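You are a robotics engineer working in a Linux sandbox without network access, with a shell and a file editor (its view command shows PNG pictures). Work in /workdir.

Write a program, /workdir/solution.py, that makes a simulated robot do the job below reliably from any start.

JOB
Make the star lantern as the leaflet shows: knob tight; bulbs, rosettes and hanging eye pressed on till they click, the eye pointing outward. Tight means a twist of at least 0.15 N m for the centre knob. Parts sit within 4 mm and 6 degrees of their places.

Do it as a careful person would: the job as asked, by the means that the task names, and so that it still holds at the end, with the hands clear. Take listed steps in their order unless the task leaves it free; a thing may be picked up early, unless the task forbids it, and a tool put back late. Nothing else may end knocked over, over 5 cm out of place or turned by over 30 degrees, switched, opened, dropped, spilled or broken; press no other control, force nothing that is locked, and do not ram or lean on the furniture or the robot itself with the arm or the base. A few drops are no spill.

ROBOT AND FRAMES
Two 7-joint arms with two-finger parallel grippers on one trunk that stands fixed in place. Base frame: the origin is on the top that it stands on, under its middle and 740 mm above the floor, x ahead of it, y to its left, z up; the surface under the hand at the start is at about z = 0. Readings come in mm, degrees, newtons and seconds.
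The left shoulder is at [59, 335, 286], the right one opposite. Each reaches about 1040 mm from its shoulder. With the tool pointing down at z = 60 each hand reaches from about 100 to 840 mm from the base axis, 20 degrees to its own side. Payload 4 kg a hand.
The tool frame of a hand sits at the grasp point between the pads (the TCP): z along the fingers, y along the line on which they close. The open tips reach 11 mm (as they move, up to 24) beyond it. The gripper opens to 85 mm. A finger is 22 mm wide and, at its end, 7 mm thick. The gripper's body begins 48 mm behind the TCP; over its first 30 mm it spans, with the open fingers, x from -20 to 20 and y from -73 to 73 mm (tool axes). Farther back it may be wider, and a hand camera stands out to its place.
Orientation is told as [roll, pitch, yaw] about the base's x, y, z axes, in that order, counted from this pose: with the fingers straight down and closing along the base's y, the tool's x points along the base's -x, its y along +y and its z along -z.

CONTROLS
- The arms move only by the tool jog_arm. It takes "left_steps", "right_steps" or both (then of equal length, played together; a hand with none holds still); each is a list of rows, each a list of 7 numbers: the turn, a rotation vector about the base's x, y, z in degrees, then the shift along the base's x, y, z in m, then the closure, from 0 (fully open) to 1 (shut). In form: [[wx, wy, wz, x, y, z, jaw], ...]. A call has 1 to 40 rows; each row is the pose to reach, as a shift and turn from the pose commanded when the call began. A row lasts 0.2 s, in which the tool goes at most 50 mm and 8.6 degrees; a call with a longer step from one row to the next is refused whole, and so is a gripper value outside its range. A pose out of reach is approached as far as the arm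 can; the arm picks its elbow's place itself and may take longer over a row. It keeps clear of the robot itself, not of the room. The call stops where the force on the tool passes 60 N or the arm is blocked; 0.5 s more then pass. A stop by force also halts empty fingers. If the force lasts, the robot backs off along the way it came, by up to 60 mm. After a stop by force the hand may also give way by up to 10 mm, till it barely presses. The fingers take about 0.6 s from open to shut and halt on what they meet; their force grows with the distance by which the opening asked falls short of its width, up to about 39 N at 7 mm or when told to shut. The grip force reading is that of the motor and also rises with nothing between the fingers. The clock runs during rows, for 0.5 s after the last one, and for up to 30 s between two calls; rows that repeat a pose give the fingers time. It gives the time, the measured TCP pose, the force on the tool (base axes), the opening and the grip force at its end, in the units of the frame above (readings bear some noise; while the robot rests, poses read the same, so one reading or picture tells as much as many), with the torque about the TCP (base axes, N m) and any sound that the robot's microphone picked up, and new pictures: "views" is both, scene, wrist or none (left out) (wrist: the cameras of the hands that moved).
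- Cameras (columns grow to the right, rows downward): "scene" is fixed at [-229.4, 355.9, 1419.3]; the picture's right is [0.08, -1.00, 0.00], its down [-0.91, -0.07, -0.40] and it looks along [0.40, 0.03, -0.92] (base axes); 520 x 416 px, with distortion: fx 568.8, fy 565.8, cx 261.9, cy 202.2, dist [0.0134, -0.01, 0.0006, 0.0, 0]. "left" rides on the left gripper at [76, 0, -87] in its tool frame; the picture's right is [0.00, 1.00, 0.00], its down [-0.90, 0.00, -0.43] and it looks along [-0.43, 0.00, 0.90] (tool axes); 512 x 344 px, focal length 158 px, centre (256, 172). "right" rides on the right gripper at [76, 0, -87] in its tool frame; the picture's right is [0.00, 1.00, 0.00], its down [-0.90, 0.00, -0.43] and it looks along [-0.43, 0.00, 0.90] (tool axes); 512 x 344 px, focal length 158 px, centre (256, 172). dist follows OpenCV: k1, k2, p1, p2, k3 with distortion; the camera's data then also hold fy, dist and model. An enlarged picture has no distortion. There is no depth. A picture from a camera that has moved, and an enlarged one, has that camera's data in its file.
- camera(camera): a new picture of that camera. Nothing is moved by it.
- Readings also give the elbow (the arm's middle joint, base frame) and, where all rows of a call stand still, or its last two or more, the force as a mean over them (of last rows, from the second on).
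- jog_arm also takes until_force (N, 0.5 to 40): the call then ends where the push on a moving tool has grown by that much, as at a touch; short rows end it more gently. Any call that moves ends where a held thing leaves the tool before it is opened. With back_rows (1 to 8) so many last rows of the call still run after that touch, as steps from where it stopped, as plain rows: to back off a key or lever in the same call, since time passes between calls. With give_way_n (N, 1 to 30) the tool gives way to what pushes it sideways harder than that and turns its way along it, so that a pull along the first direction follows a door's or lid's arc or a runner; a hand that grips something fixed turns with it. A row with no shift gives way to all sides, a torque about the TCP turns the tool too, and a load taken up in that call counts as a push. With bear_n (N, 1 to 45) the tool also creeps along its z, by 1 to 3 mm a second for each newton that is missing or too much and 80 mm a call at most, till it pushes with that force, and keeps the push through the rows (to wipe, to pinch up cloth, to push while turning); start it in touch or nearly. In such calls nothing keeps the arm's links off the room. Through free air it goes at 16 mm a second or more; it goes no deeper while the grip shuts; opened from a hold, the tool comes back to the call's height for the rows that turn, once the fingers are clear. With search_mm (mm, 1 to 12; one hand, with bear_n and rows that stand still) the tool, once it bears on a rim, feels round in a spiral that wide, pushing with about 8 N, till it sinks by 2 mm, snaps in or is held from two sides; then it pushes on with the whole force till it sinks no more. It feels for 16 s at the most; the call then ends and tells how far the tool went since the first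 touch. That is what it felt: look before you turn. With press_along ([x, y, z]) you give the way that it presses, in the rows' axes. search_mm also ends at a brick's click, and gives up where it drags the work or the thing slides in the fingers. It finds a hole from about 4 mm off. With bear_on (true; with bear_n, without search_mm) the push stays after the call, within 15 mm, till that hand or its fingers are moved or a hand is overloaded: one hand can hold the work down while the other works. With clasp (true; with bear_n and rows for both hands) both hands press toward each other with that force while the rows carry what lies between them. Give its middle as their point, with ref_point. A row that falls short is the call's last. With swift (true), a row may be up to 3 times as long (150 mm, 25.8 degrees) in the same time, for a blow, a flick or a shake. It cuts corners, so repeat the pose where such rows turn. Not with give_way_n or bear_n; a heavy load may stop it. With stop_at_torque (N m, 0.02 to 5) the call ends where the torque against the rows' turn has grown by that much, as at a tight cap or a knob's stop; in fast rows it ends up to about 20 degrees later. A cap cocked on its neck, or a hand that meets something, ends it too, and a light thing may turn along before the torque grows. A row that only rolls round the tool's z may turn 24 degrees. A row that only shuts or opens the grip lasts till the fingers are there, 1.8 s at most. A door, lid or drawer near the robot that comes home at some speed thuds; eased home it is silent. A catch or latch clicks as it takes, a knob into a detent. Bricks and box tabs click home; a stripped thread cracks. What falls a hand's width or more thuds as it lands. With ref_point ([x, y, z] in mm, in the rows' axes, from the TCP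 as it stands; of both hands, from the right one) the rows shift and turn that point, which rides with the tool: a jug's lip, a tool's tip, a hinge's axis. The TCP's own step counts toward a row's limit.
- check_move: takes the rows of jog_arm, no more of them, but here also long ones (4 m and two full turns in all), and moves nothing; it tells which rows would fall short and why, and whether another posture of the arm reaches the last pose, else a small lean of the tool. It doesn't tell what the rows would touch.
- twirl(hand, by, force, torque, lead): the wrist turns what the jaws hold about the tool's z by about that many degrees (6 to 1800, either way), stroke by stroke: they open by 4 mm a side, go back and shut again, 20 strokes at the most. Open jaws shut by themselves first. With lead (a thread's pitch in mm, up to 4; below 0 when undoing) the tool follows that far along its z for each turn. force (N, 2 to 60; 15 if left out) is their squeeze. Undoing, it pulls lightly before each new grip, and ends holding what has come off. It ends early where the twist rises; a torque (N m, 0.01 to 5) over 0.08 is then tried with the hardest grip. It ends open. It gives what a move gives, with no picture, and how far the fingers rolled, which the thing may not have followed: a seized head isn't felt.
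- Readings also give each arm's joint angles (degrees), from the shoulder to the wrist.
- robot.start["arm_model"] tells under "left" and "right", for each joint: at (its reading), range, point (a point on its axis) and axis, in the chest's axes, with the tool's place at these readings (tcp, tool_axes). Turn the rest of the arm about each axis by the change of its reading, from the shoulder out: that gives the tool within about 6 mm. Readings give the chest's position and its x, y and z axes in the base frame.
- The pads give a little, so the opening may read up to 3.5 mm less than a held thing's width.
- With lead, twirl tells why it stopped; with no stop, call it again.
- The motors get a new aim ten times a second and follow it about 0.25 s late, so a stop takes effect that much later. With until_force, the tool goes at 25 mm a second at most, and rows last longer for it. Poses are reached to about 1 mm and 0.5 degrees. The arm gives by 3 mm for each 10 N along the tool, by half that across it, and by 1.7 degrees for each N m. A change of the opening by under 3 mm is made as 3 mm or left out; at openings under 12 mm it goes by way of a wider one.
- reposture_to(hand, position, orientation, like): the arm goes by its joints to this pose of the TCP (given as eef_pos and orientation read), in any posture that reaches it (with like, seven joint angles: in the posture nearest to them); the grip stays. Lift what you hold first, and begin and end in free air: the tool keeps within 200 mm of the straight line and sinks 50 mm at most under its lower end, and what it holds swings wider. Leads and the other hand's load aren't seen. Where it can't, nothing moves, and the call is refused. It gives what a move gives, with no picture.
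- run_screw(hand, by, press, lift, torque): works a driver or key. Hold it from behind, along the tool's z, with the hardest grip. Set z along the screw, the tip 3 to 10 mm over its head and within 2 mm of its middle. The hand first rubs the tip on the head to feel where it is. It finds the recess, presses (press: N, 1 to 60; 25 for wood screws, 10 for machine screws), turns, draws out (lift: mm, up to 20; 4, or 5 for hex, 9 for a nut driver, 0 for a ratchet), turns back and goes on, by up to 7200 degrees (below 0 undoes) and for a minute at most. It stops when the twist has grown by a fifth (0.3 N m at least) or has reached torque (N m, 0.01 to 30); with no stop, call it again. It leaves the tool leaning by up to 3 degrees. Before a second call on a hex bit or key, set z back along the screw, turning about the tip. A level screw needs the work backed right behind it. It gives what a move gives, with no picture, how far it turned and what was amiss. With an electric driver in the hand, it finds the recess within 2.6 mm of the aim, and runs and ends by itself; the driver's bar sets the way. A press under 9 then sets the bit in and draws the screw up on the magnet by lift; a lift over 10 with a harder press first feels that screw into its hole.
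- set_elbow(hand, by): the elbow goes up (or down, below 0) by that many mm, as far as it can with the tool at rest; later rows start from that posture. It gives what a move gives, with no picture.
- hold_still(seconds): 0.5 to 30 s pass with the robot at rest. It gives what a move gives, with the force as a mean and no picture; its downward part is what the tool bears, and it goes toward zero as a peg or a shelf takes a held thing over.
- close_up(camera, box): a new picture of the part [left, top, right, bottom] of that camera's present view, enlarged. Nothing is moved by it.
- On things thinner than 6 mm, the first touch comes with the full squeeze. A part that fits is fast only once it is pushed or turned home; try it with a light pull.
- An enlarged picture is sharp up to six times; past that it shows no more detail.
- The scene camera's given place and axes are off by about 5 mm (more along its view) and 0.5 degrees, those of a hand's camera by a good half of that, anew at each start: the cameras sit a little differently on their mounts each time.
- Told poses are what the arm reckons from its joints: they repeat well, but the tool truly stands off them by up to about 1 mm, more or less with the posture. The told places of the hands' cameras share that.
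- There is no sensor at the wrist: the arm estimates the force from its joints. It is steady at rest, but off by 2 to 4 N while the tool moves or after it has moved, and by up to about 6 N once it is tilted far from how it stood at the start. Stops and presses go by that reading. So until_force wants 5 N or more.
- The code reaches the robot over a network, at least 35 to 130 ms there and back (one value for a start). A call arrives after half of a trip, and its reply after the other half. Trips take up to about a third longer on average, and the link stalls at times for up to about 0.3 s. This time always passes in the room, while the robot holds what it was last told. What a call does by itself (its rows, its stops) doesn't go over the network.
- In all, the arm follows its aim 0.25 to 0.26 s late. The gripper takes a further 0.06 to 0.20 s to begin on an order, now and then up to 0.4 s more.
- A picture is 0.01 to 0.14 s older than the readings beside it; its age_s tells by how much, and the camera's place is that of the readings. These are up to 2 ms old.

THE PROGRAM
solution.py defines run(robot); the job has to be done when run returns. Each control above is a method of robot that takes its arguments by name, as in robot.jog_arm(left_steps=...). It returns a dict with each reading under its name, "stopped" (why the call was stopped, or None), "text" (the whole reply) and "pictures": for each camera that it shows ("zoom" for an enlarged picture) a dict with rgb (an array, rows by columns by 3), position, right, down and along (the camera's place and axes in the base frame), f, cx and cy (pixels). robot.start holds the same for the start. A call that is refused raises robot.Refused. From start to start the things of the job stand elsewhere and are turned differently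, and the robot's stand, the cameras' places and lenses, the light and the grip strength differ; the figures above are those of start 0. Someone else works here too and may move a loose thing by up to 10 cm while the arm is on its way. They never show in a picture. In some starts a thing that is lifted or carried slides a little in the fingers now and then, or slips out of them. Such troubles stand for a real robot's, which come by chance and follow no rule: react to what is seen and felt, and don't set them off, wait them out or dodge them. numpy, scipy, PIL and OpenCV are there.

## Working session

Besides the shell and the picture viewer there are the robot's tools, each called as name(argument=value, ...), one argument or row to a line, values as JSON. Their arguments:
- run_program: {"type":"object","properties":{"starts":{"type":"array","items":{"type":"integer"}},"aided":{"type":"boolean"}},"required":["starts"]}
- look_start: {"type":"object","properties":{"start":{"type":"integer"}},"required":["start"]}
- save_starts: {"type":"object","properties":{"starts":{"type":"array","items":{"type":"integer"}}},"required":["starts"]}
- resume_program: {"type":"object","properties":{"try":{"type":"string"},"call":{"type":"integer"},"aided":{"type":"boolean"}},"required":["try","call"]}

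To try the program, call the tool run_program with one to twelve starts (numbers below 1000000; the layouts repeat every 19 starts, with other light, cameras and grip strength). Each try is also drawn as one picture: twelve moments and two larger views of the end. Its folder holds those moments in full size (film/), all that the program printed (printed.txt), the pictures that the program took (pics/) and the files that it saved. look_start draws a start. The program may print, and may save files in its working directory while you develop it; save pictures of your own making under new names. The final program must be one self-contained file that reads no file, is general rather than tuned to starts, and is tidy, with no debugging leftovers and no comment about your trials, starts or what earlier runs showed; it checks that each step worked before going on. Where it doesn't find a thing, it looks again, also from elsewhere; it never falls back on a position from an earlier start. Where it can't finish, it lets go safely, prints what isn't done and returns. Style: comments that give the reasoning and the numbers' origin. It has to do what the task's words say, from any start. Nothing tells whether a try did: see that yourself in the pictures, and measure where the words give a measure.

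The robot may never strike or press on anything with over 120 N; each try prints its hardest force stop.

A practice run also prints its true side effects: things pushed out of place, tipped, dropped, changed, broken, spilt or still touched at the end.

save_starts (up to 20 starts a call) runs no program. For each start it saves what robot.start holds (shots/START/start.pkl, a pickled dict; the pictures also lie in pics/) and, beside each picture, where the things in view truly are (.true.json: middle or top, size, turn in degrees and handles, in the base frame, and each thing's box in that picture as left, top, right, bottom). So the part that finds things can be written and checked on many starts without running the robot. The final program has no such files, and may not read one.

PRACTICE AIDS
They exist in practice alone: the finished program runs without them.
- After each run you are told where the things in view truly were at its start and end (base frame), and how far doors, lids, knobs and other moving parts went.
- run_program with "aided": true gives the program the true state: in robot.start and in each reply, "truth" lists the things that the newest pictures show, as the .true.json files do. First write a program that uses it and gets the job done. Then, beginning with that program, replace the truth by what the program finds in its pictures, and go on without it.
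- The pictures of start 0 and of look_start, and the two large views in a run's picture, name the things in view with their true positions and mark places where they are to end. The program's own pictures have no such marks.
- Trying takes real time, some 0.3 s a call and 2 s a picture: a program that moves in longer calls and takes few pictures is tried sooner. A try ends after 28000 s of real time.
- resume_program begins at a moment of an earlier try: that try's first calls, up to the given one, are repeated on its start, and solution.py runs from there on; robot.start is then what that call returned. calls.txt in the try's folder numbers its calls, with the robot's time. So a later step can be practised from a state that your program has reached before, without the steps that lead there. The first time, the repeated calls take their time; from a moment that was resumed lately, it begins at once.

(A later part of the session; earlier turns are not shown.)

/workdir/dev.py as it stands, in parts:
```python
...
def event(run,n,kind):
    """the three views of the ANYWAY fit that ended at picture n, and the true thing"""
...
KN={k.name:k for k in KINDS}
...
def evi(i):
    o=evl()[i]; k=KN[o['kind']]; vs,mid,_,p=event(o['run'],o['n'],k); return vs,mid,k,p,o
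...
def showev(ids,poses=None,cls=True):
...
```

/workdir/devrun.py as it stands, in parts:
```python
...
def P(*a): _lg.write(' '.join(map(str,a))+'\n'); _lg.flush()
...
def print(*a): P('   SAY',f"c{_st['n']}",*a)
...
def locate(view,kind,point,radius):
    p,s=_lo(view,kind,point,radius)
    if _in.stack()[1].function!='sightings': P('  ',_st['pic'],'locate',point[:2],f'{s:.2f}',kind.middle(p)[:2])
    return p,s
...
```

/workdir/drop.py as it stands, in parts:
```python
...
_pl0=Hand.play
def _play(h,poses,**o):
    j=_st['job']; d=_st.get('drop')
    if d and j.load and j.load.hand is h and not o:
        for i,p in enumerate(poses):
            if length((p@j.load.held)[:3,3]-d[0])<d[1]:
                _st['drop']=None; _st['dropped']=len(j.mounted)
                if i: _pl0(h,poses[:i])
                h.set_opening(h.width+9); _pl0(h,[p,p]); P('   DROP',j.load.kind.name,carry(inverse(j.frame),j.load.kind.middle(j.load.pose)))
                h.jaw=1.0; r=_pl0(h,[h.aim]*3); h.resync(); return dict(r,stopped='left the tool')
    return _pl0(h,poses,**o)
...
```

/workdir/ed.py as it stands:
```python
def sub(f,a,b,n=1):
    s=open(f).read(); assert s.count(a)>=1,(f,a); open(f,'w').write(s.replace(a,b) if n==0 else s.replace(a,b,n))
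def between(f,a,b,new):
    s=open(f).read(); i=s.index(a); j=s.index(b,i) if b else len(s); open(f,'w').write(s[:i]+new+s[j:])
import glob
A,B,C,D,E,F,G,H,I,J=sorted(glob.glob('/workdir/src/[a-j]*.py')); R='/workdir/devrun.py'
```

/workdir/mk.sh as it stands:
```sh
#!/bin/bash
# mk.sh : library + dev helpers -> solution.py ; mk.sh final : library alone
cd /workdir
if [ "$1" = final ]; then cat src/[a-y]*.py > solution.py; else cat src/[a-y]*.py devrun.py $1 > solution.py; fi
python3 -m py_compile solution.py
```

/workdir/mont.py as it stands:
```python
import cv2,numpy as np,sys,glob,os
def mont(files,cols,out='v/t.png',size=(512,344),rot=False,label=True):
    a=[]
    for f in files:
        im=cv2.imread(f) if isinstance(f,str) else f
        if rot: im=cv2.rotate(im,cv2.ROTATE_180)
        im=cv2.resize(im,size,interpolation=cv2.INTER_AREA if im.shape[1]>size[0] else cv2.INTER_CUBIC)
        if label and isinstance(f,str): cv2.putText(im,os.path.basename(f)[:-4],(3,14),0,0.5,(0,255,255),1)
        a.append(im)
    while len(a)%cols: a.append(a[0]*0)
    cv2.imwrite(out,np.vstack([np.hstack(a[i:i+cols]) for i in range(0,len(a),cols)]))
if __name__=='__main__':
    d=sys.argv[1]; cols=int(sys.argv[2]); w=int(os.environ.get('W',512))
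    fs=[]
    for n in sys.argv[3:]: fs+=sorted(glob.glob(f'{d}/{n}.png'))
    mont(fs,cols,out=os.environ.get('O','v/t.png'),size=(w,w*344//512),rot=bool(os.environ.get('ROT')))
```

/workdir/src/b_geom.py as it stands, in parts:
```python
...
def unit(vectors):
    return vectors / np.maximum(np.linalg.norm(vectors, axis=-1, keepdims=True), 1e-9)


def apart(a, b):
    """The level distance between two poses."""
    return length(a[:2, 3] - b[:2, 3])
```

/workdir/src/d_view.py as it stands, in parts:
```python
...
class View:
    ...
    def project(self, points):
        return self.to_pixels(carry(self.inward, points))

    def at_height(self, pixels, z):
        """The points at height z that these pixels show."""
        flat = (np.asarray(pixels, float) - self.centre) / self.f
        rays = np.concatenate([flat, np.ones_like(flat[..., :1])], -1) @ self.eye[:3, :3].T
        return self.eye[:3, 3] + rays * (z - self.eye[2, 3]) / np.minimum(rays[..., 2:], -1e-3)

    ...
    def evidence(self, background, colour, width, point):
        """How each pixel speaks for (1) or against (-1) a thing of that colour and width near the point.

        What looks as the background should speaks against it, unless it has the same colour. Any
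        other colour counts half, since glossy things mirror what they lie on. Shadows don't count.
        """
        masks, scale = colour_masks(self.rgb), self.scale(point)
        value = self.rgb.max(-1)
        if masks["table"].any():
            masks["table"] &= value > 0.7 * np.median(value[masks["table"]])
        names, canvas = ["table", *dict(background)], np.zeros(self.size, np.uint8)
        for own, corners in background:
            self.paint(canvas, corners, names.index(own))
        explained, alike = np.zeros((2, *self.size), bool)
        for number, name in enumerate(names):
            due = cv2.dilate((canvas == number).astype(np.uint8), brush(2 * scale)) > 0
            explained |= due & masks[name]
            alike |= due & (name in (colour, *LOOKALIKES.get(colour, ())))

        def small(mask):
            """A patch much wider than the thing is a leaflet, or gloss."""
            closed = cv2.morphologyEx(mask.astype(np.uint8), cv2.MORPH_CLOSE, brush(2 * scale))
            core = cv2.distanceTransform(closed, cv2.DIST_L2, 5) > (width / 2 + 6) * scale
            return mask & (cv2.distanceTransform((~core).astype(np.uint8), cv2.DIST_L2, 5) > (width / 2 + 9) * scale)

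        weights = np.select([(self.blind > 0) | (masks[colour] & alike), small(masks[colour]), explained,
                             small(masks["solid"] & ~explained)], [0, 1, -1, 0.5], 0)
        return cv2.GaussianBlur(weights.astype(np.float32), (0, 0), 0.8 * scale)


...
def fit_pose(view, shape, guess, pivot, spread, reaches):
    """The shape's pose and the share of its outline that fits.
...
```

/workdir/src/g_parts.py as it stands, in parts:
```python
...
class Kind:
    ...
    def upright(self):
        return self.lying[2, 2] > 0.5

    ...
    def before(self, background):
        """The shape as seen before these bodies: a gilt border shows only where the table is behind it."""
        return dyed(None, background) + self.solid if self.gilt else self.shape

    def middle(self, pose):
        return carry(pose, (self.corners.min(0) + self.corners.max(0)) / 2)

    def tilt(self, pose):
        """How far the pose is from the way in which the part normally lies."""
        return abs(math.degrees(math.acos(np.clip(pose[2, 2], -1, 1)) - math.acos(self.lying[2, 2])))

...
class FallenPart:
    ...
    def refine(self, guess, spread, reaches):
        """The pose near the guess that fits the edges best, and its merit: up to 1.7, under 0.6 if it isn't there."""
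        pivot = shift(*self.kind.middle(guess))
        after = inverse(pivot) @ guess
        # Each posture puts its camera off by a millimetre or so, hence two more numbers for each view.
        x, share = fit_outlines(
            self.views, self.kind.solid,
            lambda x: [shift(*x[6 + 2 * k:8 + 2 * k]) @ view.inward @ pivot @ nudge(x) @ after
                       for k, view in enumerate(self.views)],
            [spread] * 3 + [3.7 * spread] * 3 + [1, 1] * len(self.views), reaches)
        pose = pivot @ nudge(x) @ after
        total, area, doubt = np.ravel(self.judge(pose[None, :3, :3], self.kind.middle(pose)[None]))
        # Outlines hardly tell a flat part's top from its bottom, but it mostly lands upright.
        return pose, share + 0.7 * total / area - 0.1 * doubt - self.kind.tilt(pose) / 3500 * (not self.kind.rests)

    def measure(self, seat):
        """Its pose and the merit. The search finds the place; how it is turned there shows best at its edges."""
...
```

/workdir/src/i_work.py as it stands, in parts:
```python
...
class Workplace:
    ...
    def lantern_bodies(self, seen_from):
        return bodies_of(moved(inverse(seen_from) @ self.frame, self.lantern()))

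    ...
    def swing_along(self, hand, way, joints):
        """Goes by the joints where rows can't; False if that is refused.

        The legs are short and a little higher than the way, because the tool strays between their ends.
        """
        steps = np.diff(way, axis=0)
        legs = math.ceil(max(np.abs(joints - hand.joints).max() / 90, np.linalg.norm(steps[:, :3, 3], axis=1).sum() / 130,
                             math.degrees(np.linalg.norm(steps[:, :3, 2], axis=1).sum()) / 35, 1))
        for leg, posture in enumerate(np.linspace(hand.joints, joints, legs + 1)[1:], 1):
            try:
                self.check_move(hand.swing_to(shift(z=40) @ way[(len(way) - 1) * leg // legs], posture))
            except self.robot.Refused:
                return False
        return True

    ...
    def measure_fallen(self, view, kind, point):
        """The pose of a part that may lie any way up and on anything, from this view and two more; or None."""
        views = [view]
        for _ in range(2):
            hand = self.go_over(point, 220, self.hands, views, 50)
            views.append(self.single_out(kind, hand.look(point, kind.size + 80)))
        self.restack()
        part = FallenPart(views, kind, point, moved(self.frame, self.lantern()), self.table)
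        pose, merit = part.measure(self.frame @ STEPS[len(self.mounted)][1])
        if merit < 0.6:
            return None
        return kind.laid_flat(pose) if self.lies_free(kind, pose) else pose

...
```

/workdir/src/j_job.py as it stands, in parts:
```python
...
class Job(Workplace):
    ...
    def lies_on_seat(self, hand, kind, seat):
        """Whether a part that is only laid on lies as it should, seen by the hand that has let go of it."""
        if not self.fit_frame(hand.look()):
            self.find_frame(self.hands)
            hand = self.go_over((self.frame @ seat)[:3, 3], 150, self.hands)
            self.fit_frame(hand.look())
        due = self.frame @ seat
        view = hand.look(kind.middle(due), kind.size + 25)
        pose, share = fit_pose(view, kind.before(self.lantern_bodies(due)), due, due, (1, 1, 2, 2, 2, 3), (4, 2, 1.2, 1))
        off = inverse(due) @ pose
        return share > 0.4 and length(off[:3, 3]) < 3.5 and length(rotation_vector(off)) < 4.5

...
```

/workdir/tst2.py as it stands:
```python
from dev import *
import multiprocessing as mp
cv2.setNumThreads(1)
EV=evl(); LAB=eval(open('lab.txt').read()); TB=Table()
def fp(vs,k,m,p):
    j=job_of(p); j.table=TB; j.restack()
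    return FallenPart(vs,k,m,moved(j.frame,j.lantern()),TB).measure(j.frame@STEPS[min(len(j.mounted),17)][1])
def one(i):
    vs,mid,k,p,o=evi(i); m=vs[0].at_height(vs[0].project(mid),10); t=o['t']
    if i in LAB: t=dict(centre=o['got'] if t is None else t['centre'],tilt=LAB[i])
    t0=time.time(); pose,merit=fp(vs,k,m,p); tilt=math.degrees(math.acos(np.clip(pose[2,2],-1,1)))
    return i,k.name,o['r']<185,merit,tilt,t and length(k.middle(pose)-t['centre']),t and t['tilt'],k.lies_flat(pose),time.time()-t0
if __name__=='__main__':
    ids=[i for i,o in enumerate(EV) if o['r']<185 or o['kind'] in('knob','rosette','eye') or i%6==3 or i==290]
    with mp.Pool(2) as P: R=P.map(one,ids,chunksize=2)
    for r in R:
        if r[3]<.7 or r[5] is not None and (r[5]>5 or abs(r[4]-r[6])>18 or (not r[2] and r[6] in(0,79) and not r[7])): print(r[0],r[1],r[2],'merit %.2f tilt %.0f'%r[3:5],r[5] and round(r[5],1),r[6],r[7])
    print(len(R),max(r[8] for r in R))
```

```bash
cd /workdir && cat > tst3.py <<'E'
from tst2 import *
import dev
def neg(a):
    i,kn=a; o=EV[i]; k=KN[kn]; vs,mid,_,p=event(o['run'],o['n'],k)
    g=np.random.default_rng(i); m=vs[0].at_height(vs[0].project(mid),10); d=g.normal(size=2); m[:2]+=unit(d)*25
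    guess,score=locate(vs[0],k,m,20); pose,merit=fp(vs,k,k.middle(guess),p)
    return i,o['kind'],kn,score,merit,pose
if __name__=='__main__':
    jobs=[]
    for i,o in enumerate(EV):
        if o['r']<170:
            others={'bulb':['green point','red point','yellow point','knob'],'flower':['bulb','knob','rosette'],'knob':['bulb','rosette','eye','flower'],'rosette':['knob','eye'],'eye':['rosette','knob']}.get(o['kind'],['bulb','rosette','knob'])
            jobs+=[(i,others[i%len(others)]),(i,others[(i+1)%len(others)])]
    with mp.Pool(2) as P: R=P.map(neg,jobs,chunksize=2)
    pickle.dump(R,open('N.pk','wb')); print(len(R))
    for r in sorted(R,key=lambda r:-r[4])[:22]: print(r[:3],'gate %.2f merit %.2f'%r[3:5])
E
OMP_NUM_THREADS=1 timeout 578 python3 tst3.py
```

```text
184
(281, 'green point', 'knob') gate 0.60 merit 0.83
(50, 'yellow point', 'knob') gate 0.38 merit 0.81
(108, 'green point', 'bulb') gate 0.14 merit 0.77
(107, 'green point', 'bulb') gate 0.17 merit 0.74
(190, 'green point', 'rosette') gate 0.30 merit 0.70
(190, 'green point', 'knob') gate 0.37 merit 0.70
(81, 'rosette', 'eye') gate 0.35 merit 0.67
(81, 'rosette', 'knob') gate 0.41 merit 0.67
(104, 'green point', 'knob') gate 0.57 merit 0.64
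(124, 'knob', 'bulb') gate 0.00 merit 0.63
(107, 'green point', 'knob') gate 0.28 merit 0.63
(109, 'green point', 'knob') gate 0.59 merit 0.62
(139, 'red point', 'rosette') gate 0.45 merit 0.62
(276, 'eye', 'knob') gate 0.55 merit 0.61
(111, 'green point', 'bulb') gate 0.13 merit 0.61
(267, 'rosette', 'knob') gate 0.50 merit 0.61
(2, 'green point', 'bulb') gate 0.02 merit 0.61
(52, 'red point', 'rosette') gate 0.25 merit 0.61
(278, 'green point', 'bulb') gate 0.26 merit 0.60
(213, 'green point', 'rosette') gate 0.18 merit 0.60
(75, 'rosette', 'knob') gate 0.35 merit 0.60
(110, 'green point', 'knob') gate 0.60 merit 0.60
```

```bash
cd /workdir && python3 - <<'E'
from ed import *
sub(D,'''What looks as the background should speaks against it, unless it has the same colour. Any
        other colour counts half, since glossy things mirror what they lie on. Shadows don't count.''','''What looks as the background should speaks against it, unless it has the same colour. On the
        lantern any other colour counts half, since glossy things mirror it. Shadows don't count.''')
sub(D,'''small(masks["solid"] & ~explained)], [0, 1, -1, 0.5], 0)''','''small(masks["solid"] & ~explained) & (canvas > 0)], [0, 1, -1, 0.5], 0)''')
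sub(G,'''        # Outlines hardly tell a flat part's top from its bottom, but it mostly lands upright.
        return pose, share + 0.7 * total / area - 0.1 * doubt - self.kind.tilt(pose) / 3500 * (not self.kind.rests)
''','''        # Outlines hardly tell a flat part's top from its bottom, but it mostly lands upright.
        merit = share + 0.7 * total / area - 0.1 * doubt - self.kind.tilt(pose) / 3500 * (not self.kind.rests)
        return pose, merit if total > 0.2 * area else 0.0
''')
E
OMP_NUM_THREADS=1 timeout 578 python3 tst2.py
```

```text
20 flower True merit 1.44 tilt 157 8.2 24 False
143 bulb True merit 0.95 tilt 26 4.1 0 False
162 bulb True merit 0.72 tilt 29 5.7 0 False
176 knob True merit 0.85 tilt 87 6.1 180 False
177 knob True merit 0.84 tilt 134 2.9 180 False
178 knob True merit 0.63 tilt 114 None None False
179 knob False merit 0.00 tilt 62 None None False
180 knob True merit 0.62 tilt 136 None None False
181 knob True merit 0.67 tilt 117 None None False
183 knob False merit 0.00 tilt 70 None None False
221 bulb True merit 0.69 tilt 90 2.4 79 True
255 bulb False merit 0.63 tilt 29 None None False
261 bulb False merit 0.46 tilt 6 None None False
281 green point True merit 0.67 tilt 25 4.9 23 False
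205 7.0733466148376465
```

```bash
cd /workdir && ./mk.sh && for a in "15 17 17:-60,-300,0,166,0" "15 11 11:-60,-300,0,180,0" "15 12 12:-60,-300,0,180,0" "15 10 10:-60,-300,0,180,0" "15 4 4:-60,300,0,172,0"; do echo "## $a"; timeout 200 python3 mock.py $a 2>&1 | tail -3; grep -E "^==|RESCUE|ANYWAY|MOCK (rel|drop)|SAY" mk/log.txt | head -12 | cut -c1-150 | awk '/^==/{n++} n<2 || !/^==/'; done
```

```text
## 15 17 17:-60,-300,0,166,0
== 17 eye c104 t59 frame [393.9 -40.9] 2.0
   MOCK dropped [ 338.3 -350.8    6.1] tilt 165.99999999999997 head -128
   SAY c125 eye: it slipped in the fingers
   p0141 ANYWAY 1.56 [ 338.1 -352.2    7.1] [ 338.3 -351.     5.7] tilt 166 head -128 low -0.5
   plan 2.91 left RESCUE0 [ 350.7 -341.4] tilt 70 | lean 31 str 0.06 intr 0.00 | lean 65 str 0.13 intr 0.00
   MOCK released tilt 70 low -2.9
   p0185 ANYWAY 1.60 [ 354.8 -353.8    7.1] [ 347.4 -346.9   21.3] tilt 90 head -150 low 0.1
   plan 1.83 left RESCUE0 [ 349.6 -343.4] tilt 50 | lean 30 str 0.06 intr 0.00 | lean 70 str 0.13 intr 0.00
   MOCK released tilt 50 low -3.5
   p0215 ANYWAY 1.59 [ 342.9 -354.9    7.1] [ 342.7 -354.9    6.9] tilt 2 head -119 low -0.7
## 15 11 11:-60,-300,0,180,0
== 11 knob c104 t59 frame [393.9 -40.9] 2.0
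   MOCK dropped [ 344.5 -342.9    9.5] tilt 180.0 head -128
   SAY c125 knob: it slipped in the fingers
   p0140 ANYWAY 1.43 [ 344.5 -342.9    9.5] [ 344.5 -343.     9.1] tilt 178 head -103 low -0.4
   plan 5.97 right RESCUE0 [ 380.  -406.3] tilt 115 | lean 16 str 0.01 intr 0.44 | lean 50 str 0.14 intr 0.00
   MOCK released tilt 115 low -2.7
   p0171 ANYWAY 1.65 [ 377.7 -398.9    9.5] [ 377.2 -397.4   12.9] tilt 92 head -165 low -0.6
   plan 0.78 left RESCUE0 [ 377.9 -398.8] tilt 20 | lean 32 str 0.02 intr 0.00 | lean 40 str 0.06 intr 0.00
   MOCK released tilt 20 low -2.4
   p0210 ANYWAY 1.64 [ 380.7 -400.4    9.5] [ 380.4 -400.3    9.1] tilt 1 head -69 low -0.7
## 15 12 12:-60,-300,0,180,0
== 12 rosette c104 t59 frame [393.9 -40.9] 2.0
   MOCK dropped [ 344.5 -342.9   11. ] tilt 180.0 head -128
   SAY c122 rosette: it slipped in the fingers
   p0137 ANYWAY 1.61 [ 344.8 -343.3   11. ] [ 344.8 -342.8   10.6] tilt 179 head 81 low -0.5
   plan 3.49 left RESCUE0 [ 297.2 -315.1] tilt 135 | lean 30 str 0.06 intr 0.00 | lean 15 str 0.01 intr 0.00
   MOCK released tilt 135 low -2.7
   p0168 ANYWAY 1.64 [ 300.8 -321.4   11. ] [ 302.4 -324.8   18.3] tilt 89 head -154 low -0.9
   plan 0.78 right RESCUE0 [ 460. -280.] tilt 0 | lean 44 str 0.00 intr 0.00 | lean 45 str 0.13 intr 0.20
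   MOCK released tilt 3 low -2.2
   p0203 ANYWAY 1.65 [ 459.7 -279.5   11. ] [ 459.7 -279.6   10.2] tilt 0 head 128 low -0.9
## 15 10 10:-60,-300,0,180,0
== 10 flower c104 t59 frame [393.9 -40.9] 2.0
   MOCK dropped [ 344.5 -342.9    6.7] tilt 180.0 head -128
   SAY c125 flower: it slipped in the fingers
   p0140 ANYWAY 1.12 [ 344.1 -343.5    6.7] [ 345.2 -342.9    6.7] tilt 180 head 52 low -0.0
   plan 5.48 right RESCUE1 [ 420. -443.] tilt 80 | lean 30 str 0.00 intr 0.12 | lean 70 str 0.14 intr 0.00
   MOCK released tilt 80 low -3.4
   p0178 ANYWAY 1.64 [ 405.9 -424.4    6.7] [ 420.7 -436.5   37.9] tilt 90 head -111 low 0.5
   plan 0.55 left RESCUE0 [ 420. -440.] tilt 0 | lean 55 str 0.09 intr 0.00 | lean 35 str 0.01 intr 0.00
   MOCK released tilt 1 low -5.5
   p0217 ANYWAY 1.67 [ 420.  -440.     6.7] [ 420.1 -439.9    6.7] tilt 0 head -24 low -0.1
## 15 4 4:-60,300,0,172,0
== 4 green point c104 t59 frame [393.9 -40.9] 2.0
   MOCK dropped [311.6 241.4  15.3] tilt 171.9999999999999 head -128
   SAY c125 green point: it slipped in the fingers
   p0142 ANYWAY 1.58 [315.3 245.6  10.5] [311.4 241.2  15.1] tilt 172 head -128 low -0.3
   plan 3.16 left RESCUE2 [340. 269.] tilt 50 | lean 52 str 0.14 intr 0.00 | lean 70 str 0.00 intr 0.00
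   MOCK released tilt 50 low -2.7
   p0183 ANYWAY 1.60 [340.  247.2  10.5] [340.4 247.3  10.7] tilt 0 head -90 low -0.0
   MOCK released tilt 0 low -3.0
```

```bash
cd /workdir && ./p <<'E'
from tst2 import *
ids=[255,261,180,181,281,178]; poses=[]
for i in ids:
    vs,mid,k,p,o=evi(i); poses.append(fp(vs,k,vs[0].at_height(vs[0].project(mid),10),p)[0]); print(i,o['run'],o['n'],o['got'],o['share'])
showev(ids,poses,False)
E
```

```text
255 021_start110 579 [ 262.8 -835.7   30. ] 0.44
261 021_start110 748 [ 271.1 -908.5   25.6] 0.46
180 021_start106 1258 [407.  -65.   24.2] 0.27
181 021_start106 1282 [405.3 -67.3  31.8] 0.33
281 021_start111 352 [340.3 -61.3  12.5] 0.38
178 021_start106 1127 [422.7 -70.3  21.4] 0.33
```

View /workdir/v/t.png

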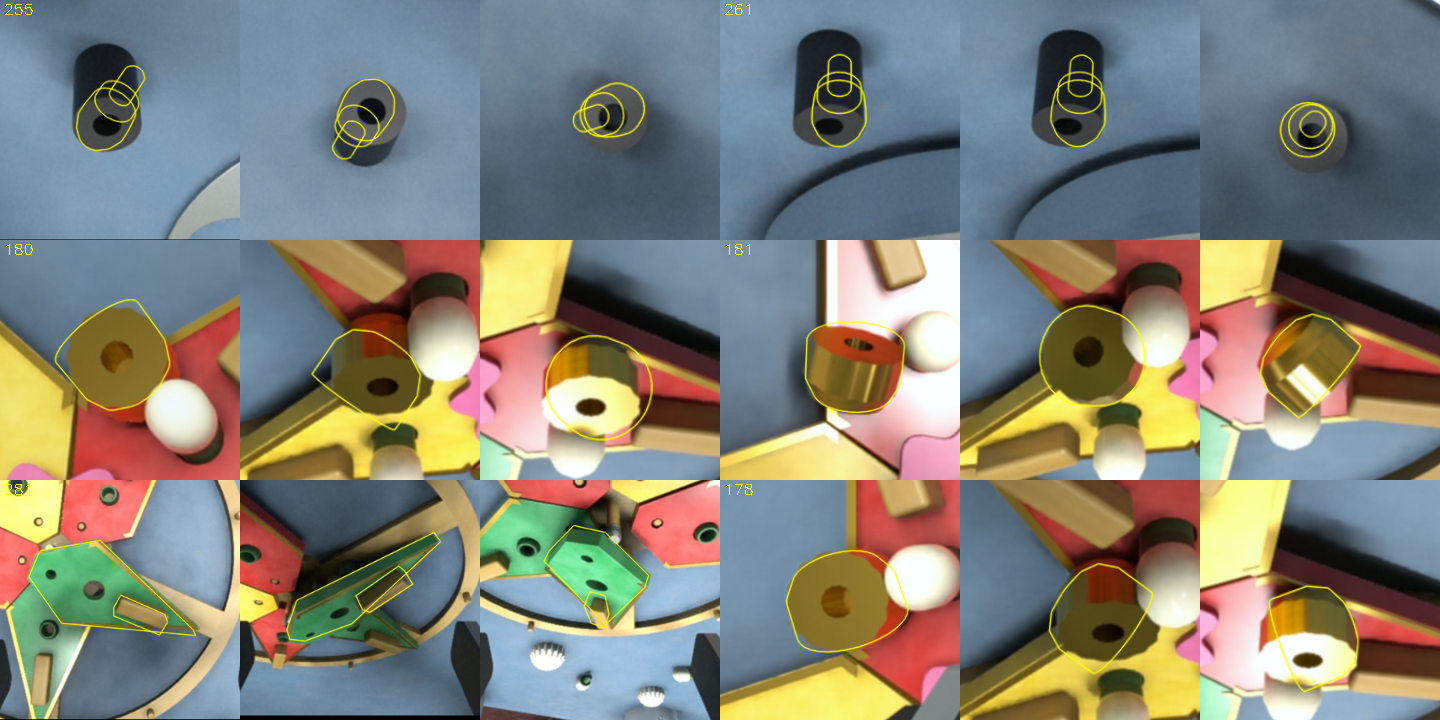

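```bash
cd /workdir && OMP_NUM_THREADS=1 timeout 578 python3 - <<'E'
from tst2 import *
ids=[i for i,o in enumerate(EV) if o['r']>=185 and (o['kind']!='rosette' or i%3==0)]
with mp.Pool(2) as P: R=P.map(one,ids,chunksize=2)
for r in sorted(R,key=lambda r:r[3])[:16]: print(r[0],r[1],round(EV[r[0]]['r']),EV[r[0]]['got'].round(),'merit %.2f tilt %.0f'%r[3:5],r[5] and round(r[5],1),r[6],r[7])
print([(r[0],r[1],round(r[4]),r[6],r[7]) for r in R if r[5] is not None and (r[5]>5 or abs(r[4]-r[6])>18 or (r[6] in(0,79) and not r[7]))],len(R))
E
```

```text
179 knob 571 [ 272. -577.   44.] merit 0.00 tilt 62 None None False
183 knob 553 [ 398. -566.    1.] merit 0.00 tilt 70 None None False
261 bulb 880 [ 271. -908.   26.] merit 0.46 tilt 6 None None False
259 bulb 813 [ 271. -840.   26.] merit 0.49 tilt 3 None None False
260 bulb 879 [ 271. -908.   26.] merit 0.53 tilt 4 None None False
257 bulb 400 [ 679. -316.   37.] merit 0.56 tilt 95 None None True
170 bulb 812 [ 269. -840.   27.] merit 0.56 tilt 14 None None False
258 bulb 816 [ 268. -843.   31.] merit 0.59 tilt 5 None None False
256 bulb 886 [ 266. -914.   28.] merit 0.62 tilt 9 None None False
255 bulb 808 [ 263. -836.   30.] merit 0.63 tilt 29 None None False
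234 rosette 187 [419. -21.  19.] merit 1.09 tilt 136 2.7 132 False
155 knob 229 [ 263. -225.   14.] merit 1.15 tilt 180 None None False
288 bulb 202 [ 264. -196.   10.] merit 1.18 tilt 89 1.2 90 True
273 rosette 224 [ 221. -199.   20.] merit 1.19 tilt 178 1.0 180 False
93 rosette 248 [371. 196.  20.] merit 1.20 tilt 178 1.4 180 False
90 rosette 257 [383. 205.  18.] merit 1.22 tilt 177 1.5 180 False
[] 172
```

```bash
cd /workdir && python3 - <<'E'
from ed import *
sub(I,'''        if merit < 0.6:
            return None''','''        # On the lantern much of it blends in; on the open table a poor fit is some other thing.
        if merit < (0.6 if apart(pose, self.frame) < 190 else 0.9):
            return None''')
sub(G,'and its merit: up to 1.7, under 0.6 if it isn\'t there."""','and its merit, which is 1.7 at the most."""')
sub('drop.py',"                if i: _pl0(h,poses[:i])\n","                if i:\n                    r=_pl0(h,poses[:i])\n                    if r['stopped']: return r\n")
E
./mk.sh drop.py; rm -rf old/src_v5; cp -r src old/src_v5; awk 'length>120{print FILENAME": "FNR}' src/*; timeout 300 python3 mock.py 15 9 9:30,40,17,80,0 11:100,0,17,112,0 2>&1 | tail -3; tail -1 mk/log.txt
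```

```text
src/i_work.py: 81
src/j_job.py: 248
END 18 c1359 t779 frame [394.8 -41.1] 2.1 cpu 145 elbow 665.9
```

```bash
cd /workdir && python3 - <<'E'
from ed import *
between(I,"        steps = np.diff(way, axis=0)","        for leg, posture",'''        _, _, swung, gone = np.linalg.norm(np.diff(way, axis=0)[:, :3], axis=1).sum(0)
        legs = math.ceil(max(np.abs(joints - hand.joints).max() / 90, gone / 130, math.degrees(swung) / 35, 1))
''')
sub(J,'''        pose, share = fit_pose(view, kind.before(self.lantern_bodies(due)), due, due, (1, 1, 2, 2, 2, 3), (4, 2, 1.2, 1))
''','''        shape = kind.before(self.lantern_bodies(due))
        pose, share = fit_pose(view, shape, due, due, (1, 1, 2, 2, 2, 3), (4, 2, 1.2, 1))
''')
E
./mk.sh drop.py; grep -E "^==|RESCUE|ANYWAY|MOCK (rel|drop)|SAY" mk/log.txt | cut -c1-140 | head -40
```

```text
== 9 bulb c104 t59 frame [393.9 -40.9] 2.0
   MOCK dropped [425.7   4.   24.9] tilt 9.99999999999999 head 52
   SAY c125 bulb: it slipped in the fingers
== 9 bulb c126 t73 frame [393.9 -40.9] 2.0
   p0140 ANYWAY 1.34 [425.3   3.7   8.5] [425.7   3.7  24.5] tilt 9 head 87 low 16.6
   plan 15.02 right RESCUE2 [462.5 164.3] tilt 0 | lean 16 str 0.04 intr 1.17 | lean 20 str 0.04 intr 0.00
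   MOCK released tilt 1 low -2.5
   p0171 ANYWAY 1.60 [459.6 159.4   8.5] [459.7 159.4   8.4] tilt 0 head 155 low 0.1
== 10 flower c196 t118 frame [394.4 -40.7] 2.0
   SAY c219 flower: it slipped in the fingers
== 10 flower c220 t134 frame [394.4 -40.7] 2.0
   p0234 ANYWAY 1.56 [ 473.1 -121.5    6.7] [ 479.5 -130.8   67.1] tilt 0 head 86 low 60.4
   plan 0.02 right RESCUE0 [ 500. -240.] tilt 0 | lean 0 str 0.01 intr 0.00 | lean 0 str 0.01 intr 0.00
   MOCK released tilt 0 low -3.1
   p0264 ANYWAY 1.67 [ 500.  -240.     6.7] [ 499.9 -240.     6.5] tilt 0 head -0 low -0.4
== 11 knob c285 t173 frame [394.2 -41.1] 2.0
   MOCK dropped [499.4 -30.6  30.1] tilt 112.0 head -128
   SAY c303 knob: it slipped in the fingers
== 11 knob c304 t185 frame [394.2 -41.1] 2.0
   SAY c426 knob: it isn't in sight
== 11 knob c426 t249 frame [394.7 -41. ] 2.3
   SAY c535 knob: it isn't in sight
== 11 knob c535 t306 frame [394.5 -41. ] 2.3
   SAY c649 knob: it isn't in sight
== 11 knob c649 t368 frame [394.7 -41. ] 2.3
== 12 rosette c649 t368 frame [394.7 -41. ] 2.3
   SAY c672 rosette: it slipped in the fingers
== 12 rosette c673 t384 frame [394.7 -41. ] 2.3
   p0687 ANYWAY 1.50 [496.1  -5.6  11. ] [501.7  -8.5  72.4] tilt 2 head -1 low 60.9
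   plan 0.01 left RESCUE0 [580.  80.] tilt 0 | lean 2 str 0.00 intr 0.00 | lean 0 str 0.00 intr 0.00
   MOCK released tilt 0 low -3.2
   p0717 ANYWAY 1.65 [580.  80.  11.] [579.4  80.   10.5] tilt 1 head 84 low -0.8
== 13 rosette c750 t435 frame [394.5 -40.5] 1.9
   p0767 ANYWAY 1.65 [ 558.7 -559.4   11. ] [ 558.3 -559.6   10.5] tilt 1 head 81 low -0.7
== 14 rosette c788 t459 frame [394.3 -41.3] 2.0
   p0802 ANYWAY 1.65 [ 375.6 -312.6   11. ] [ 375.6 -312.8   10.3] tilt 0 head 122 low -0.8
== 15 rosette c835 t491 frame [393.8 -40.5] 2.0
   p0849 ANYWAY 1.65 [ 521.3 -368.    11. ] [ 521.2 -368.3   10.5] tilt 1 head 100 low -0.9
   MOCK released tilt 0 low 60.2
   SAY c863 rosette: it slipped in the fingers
```

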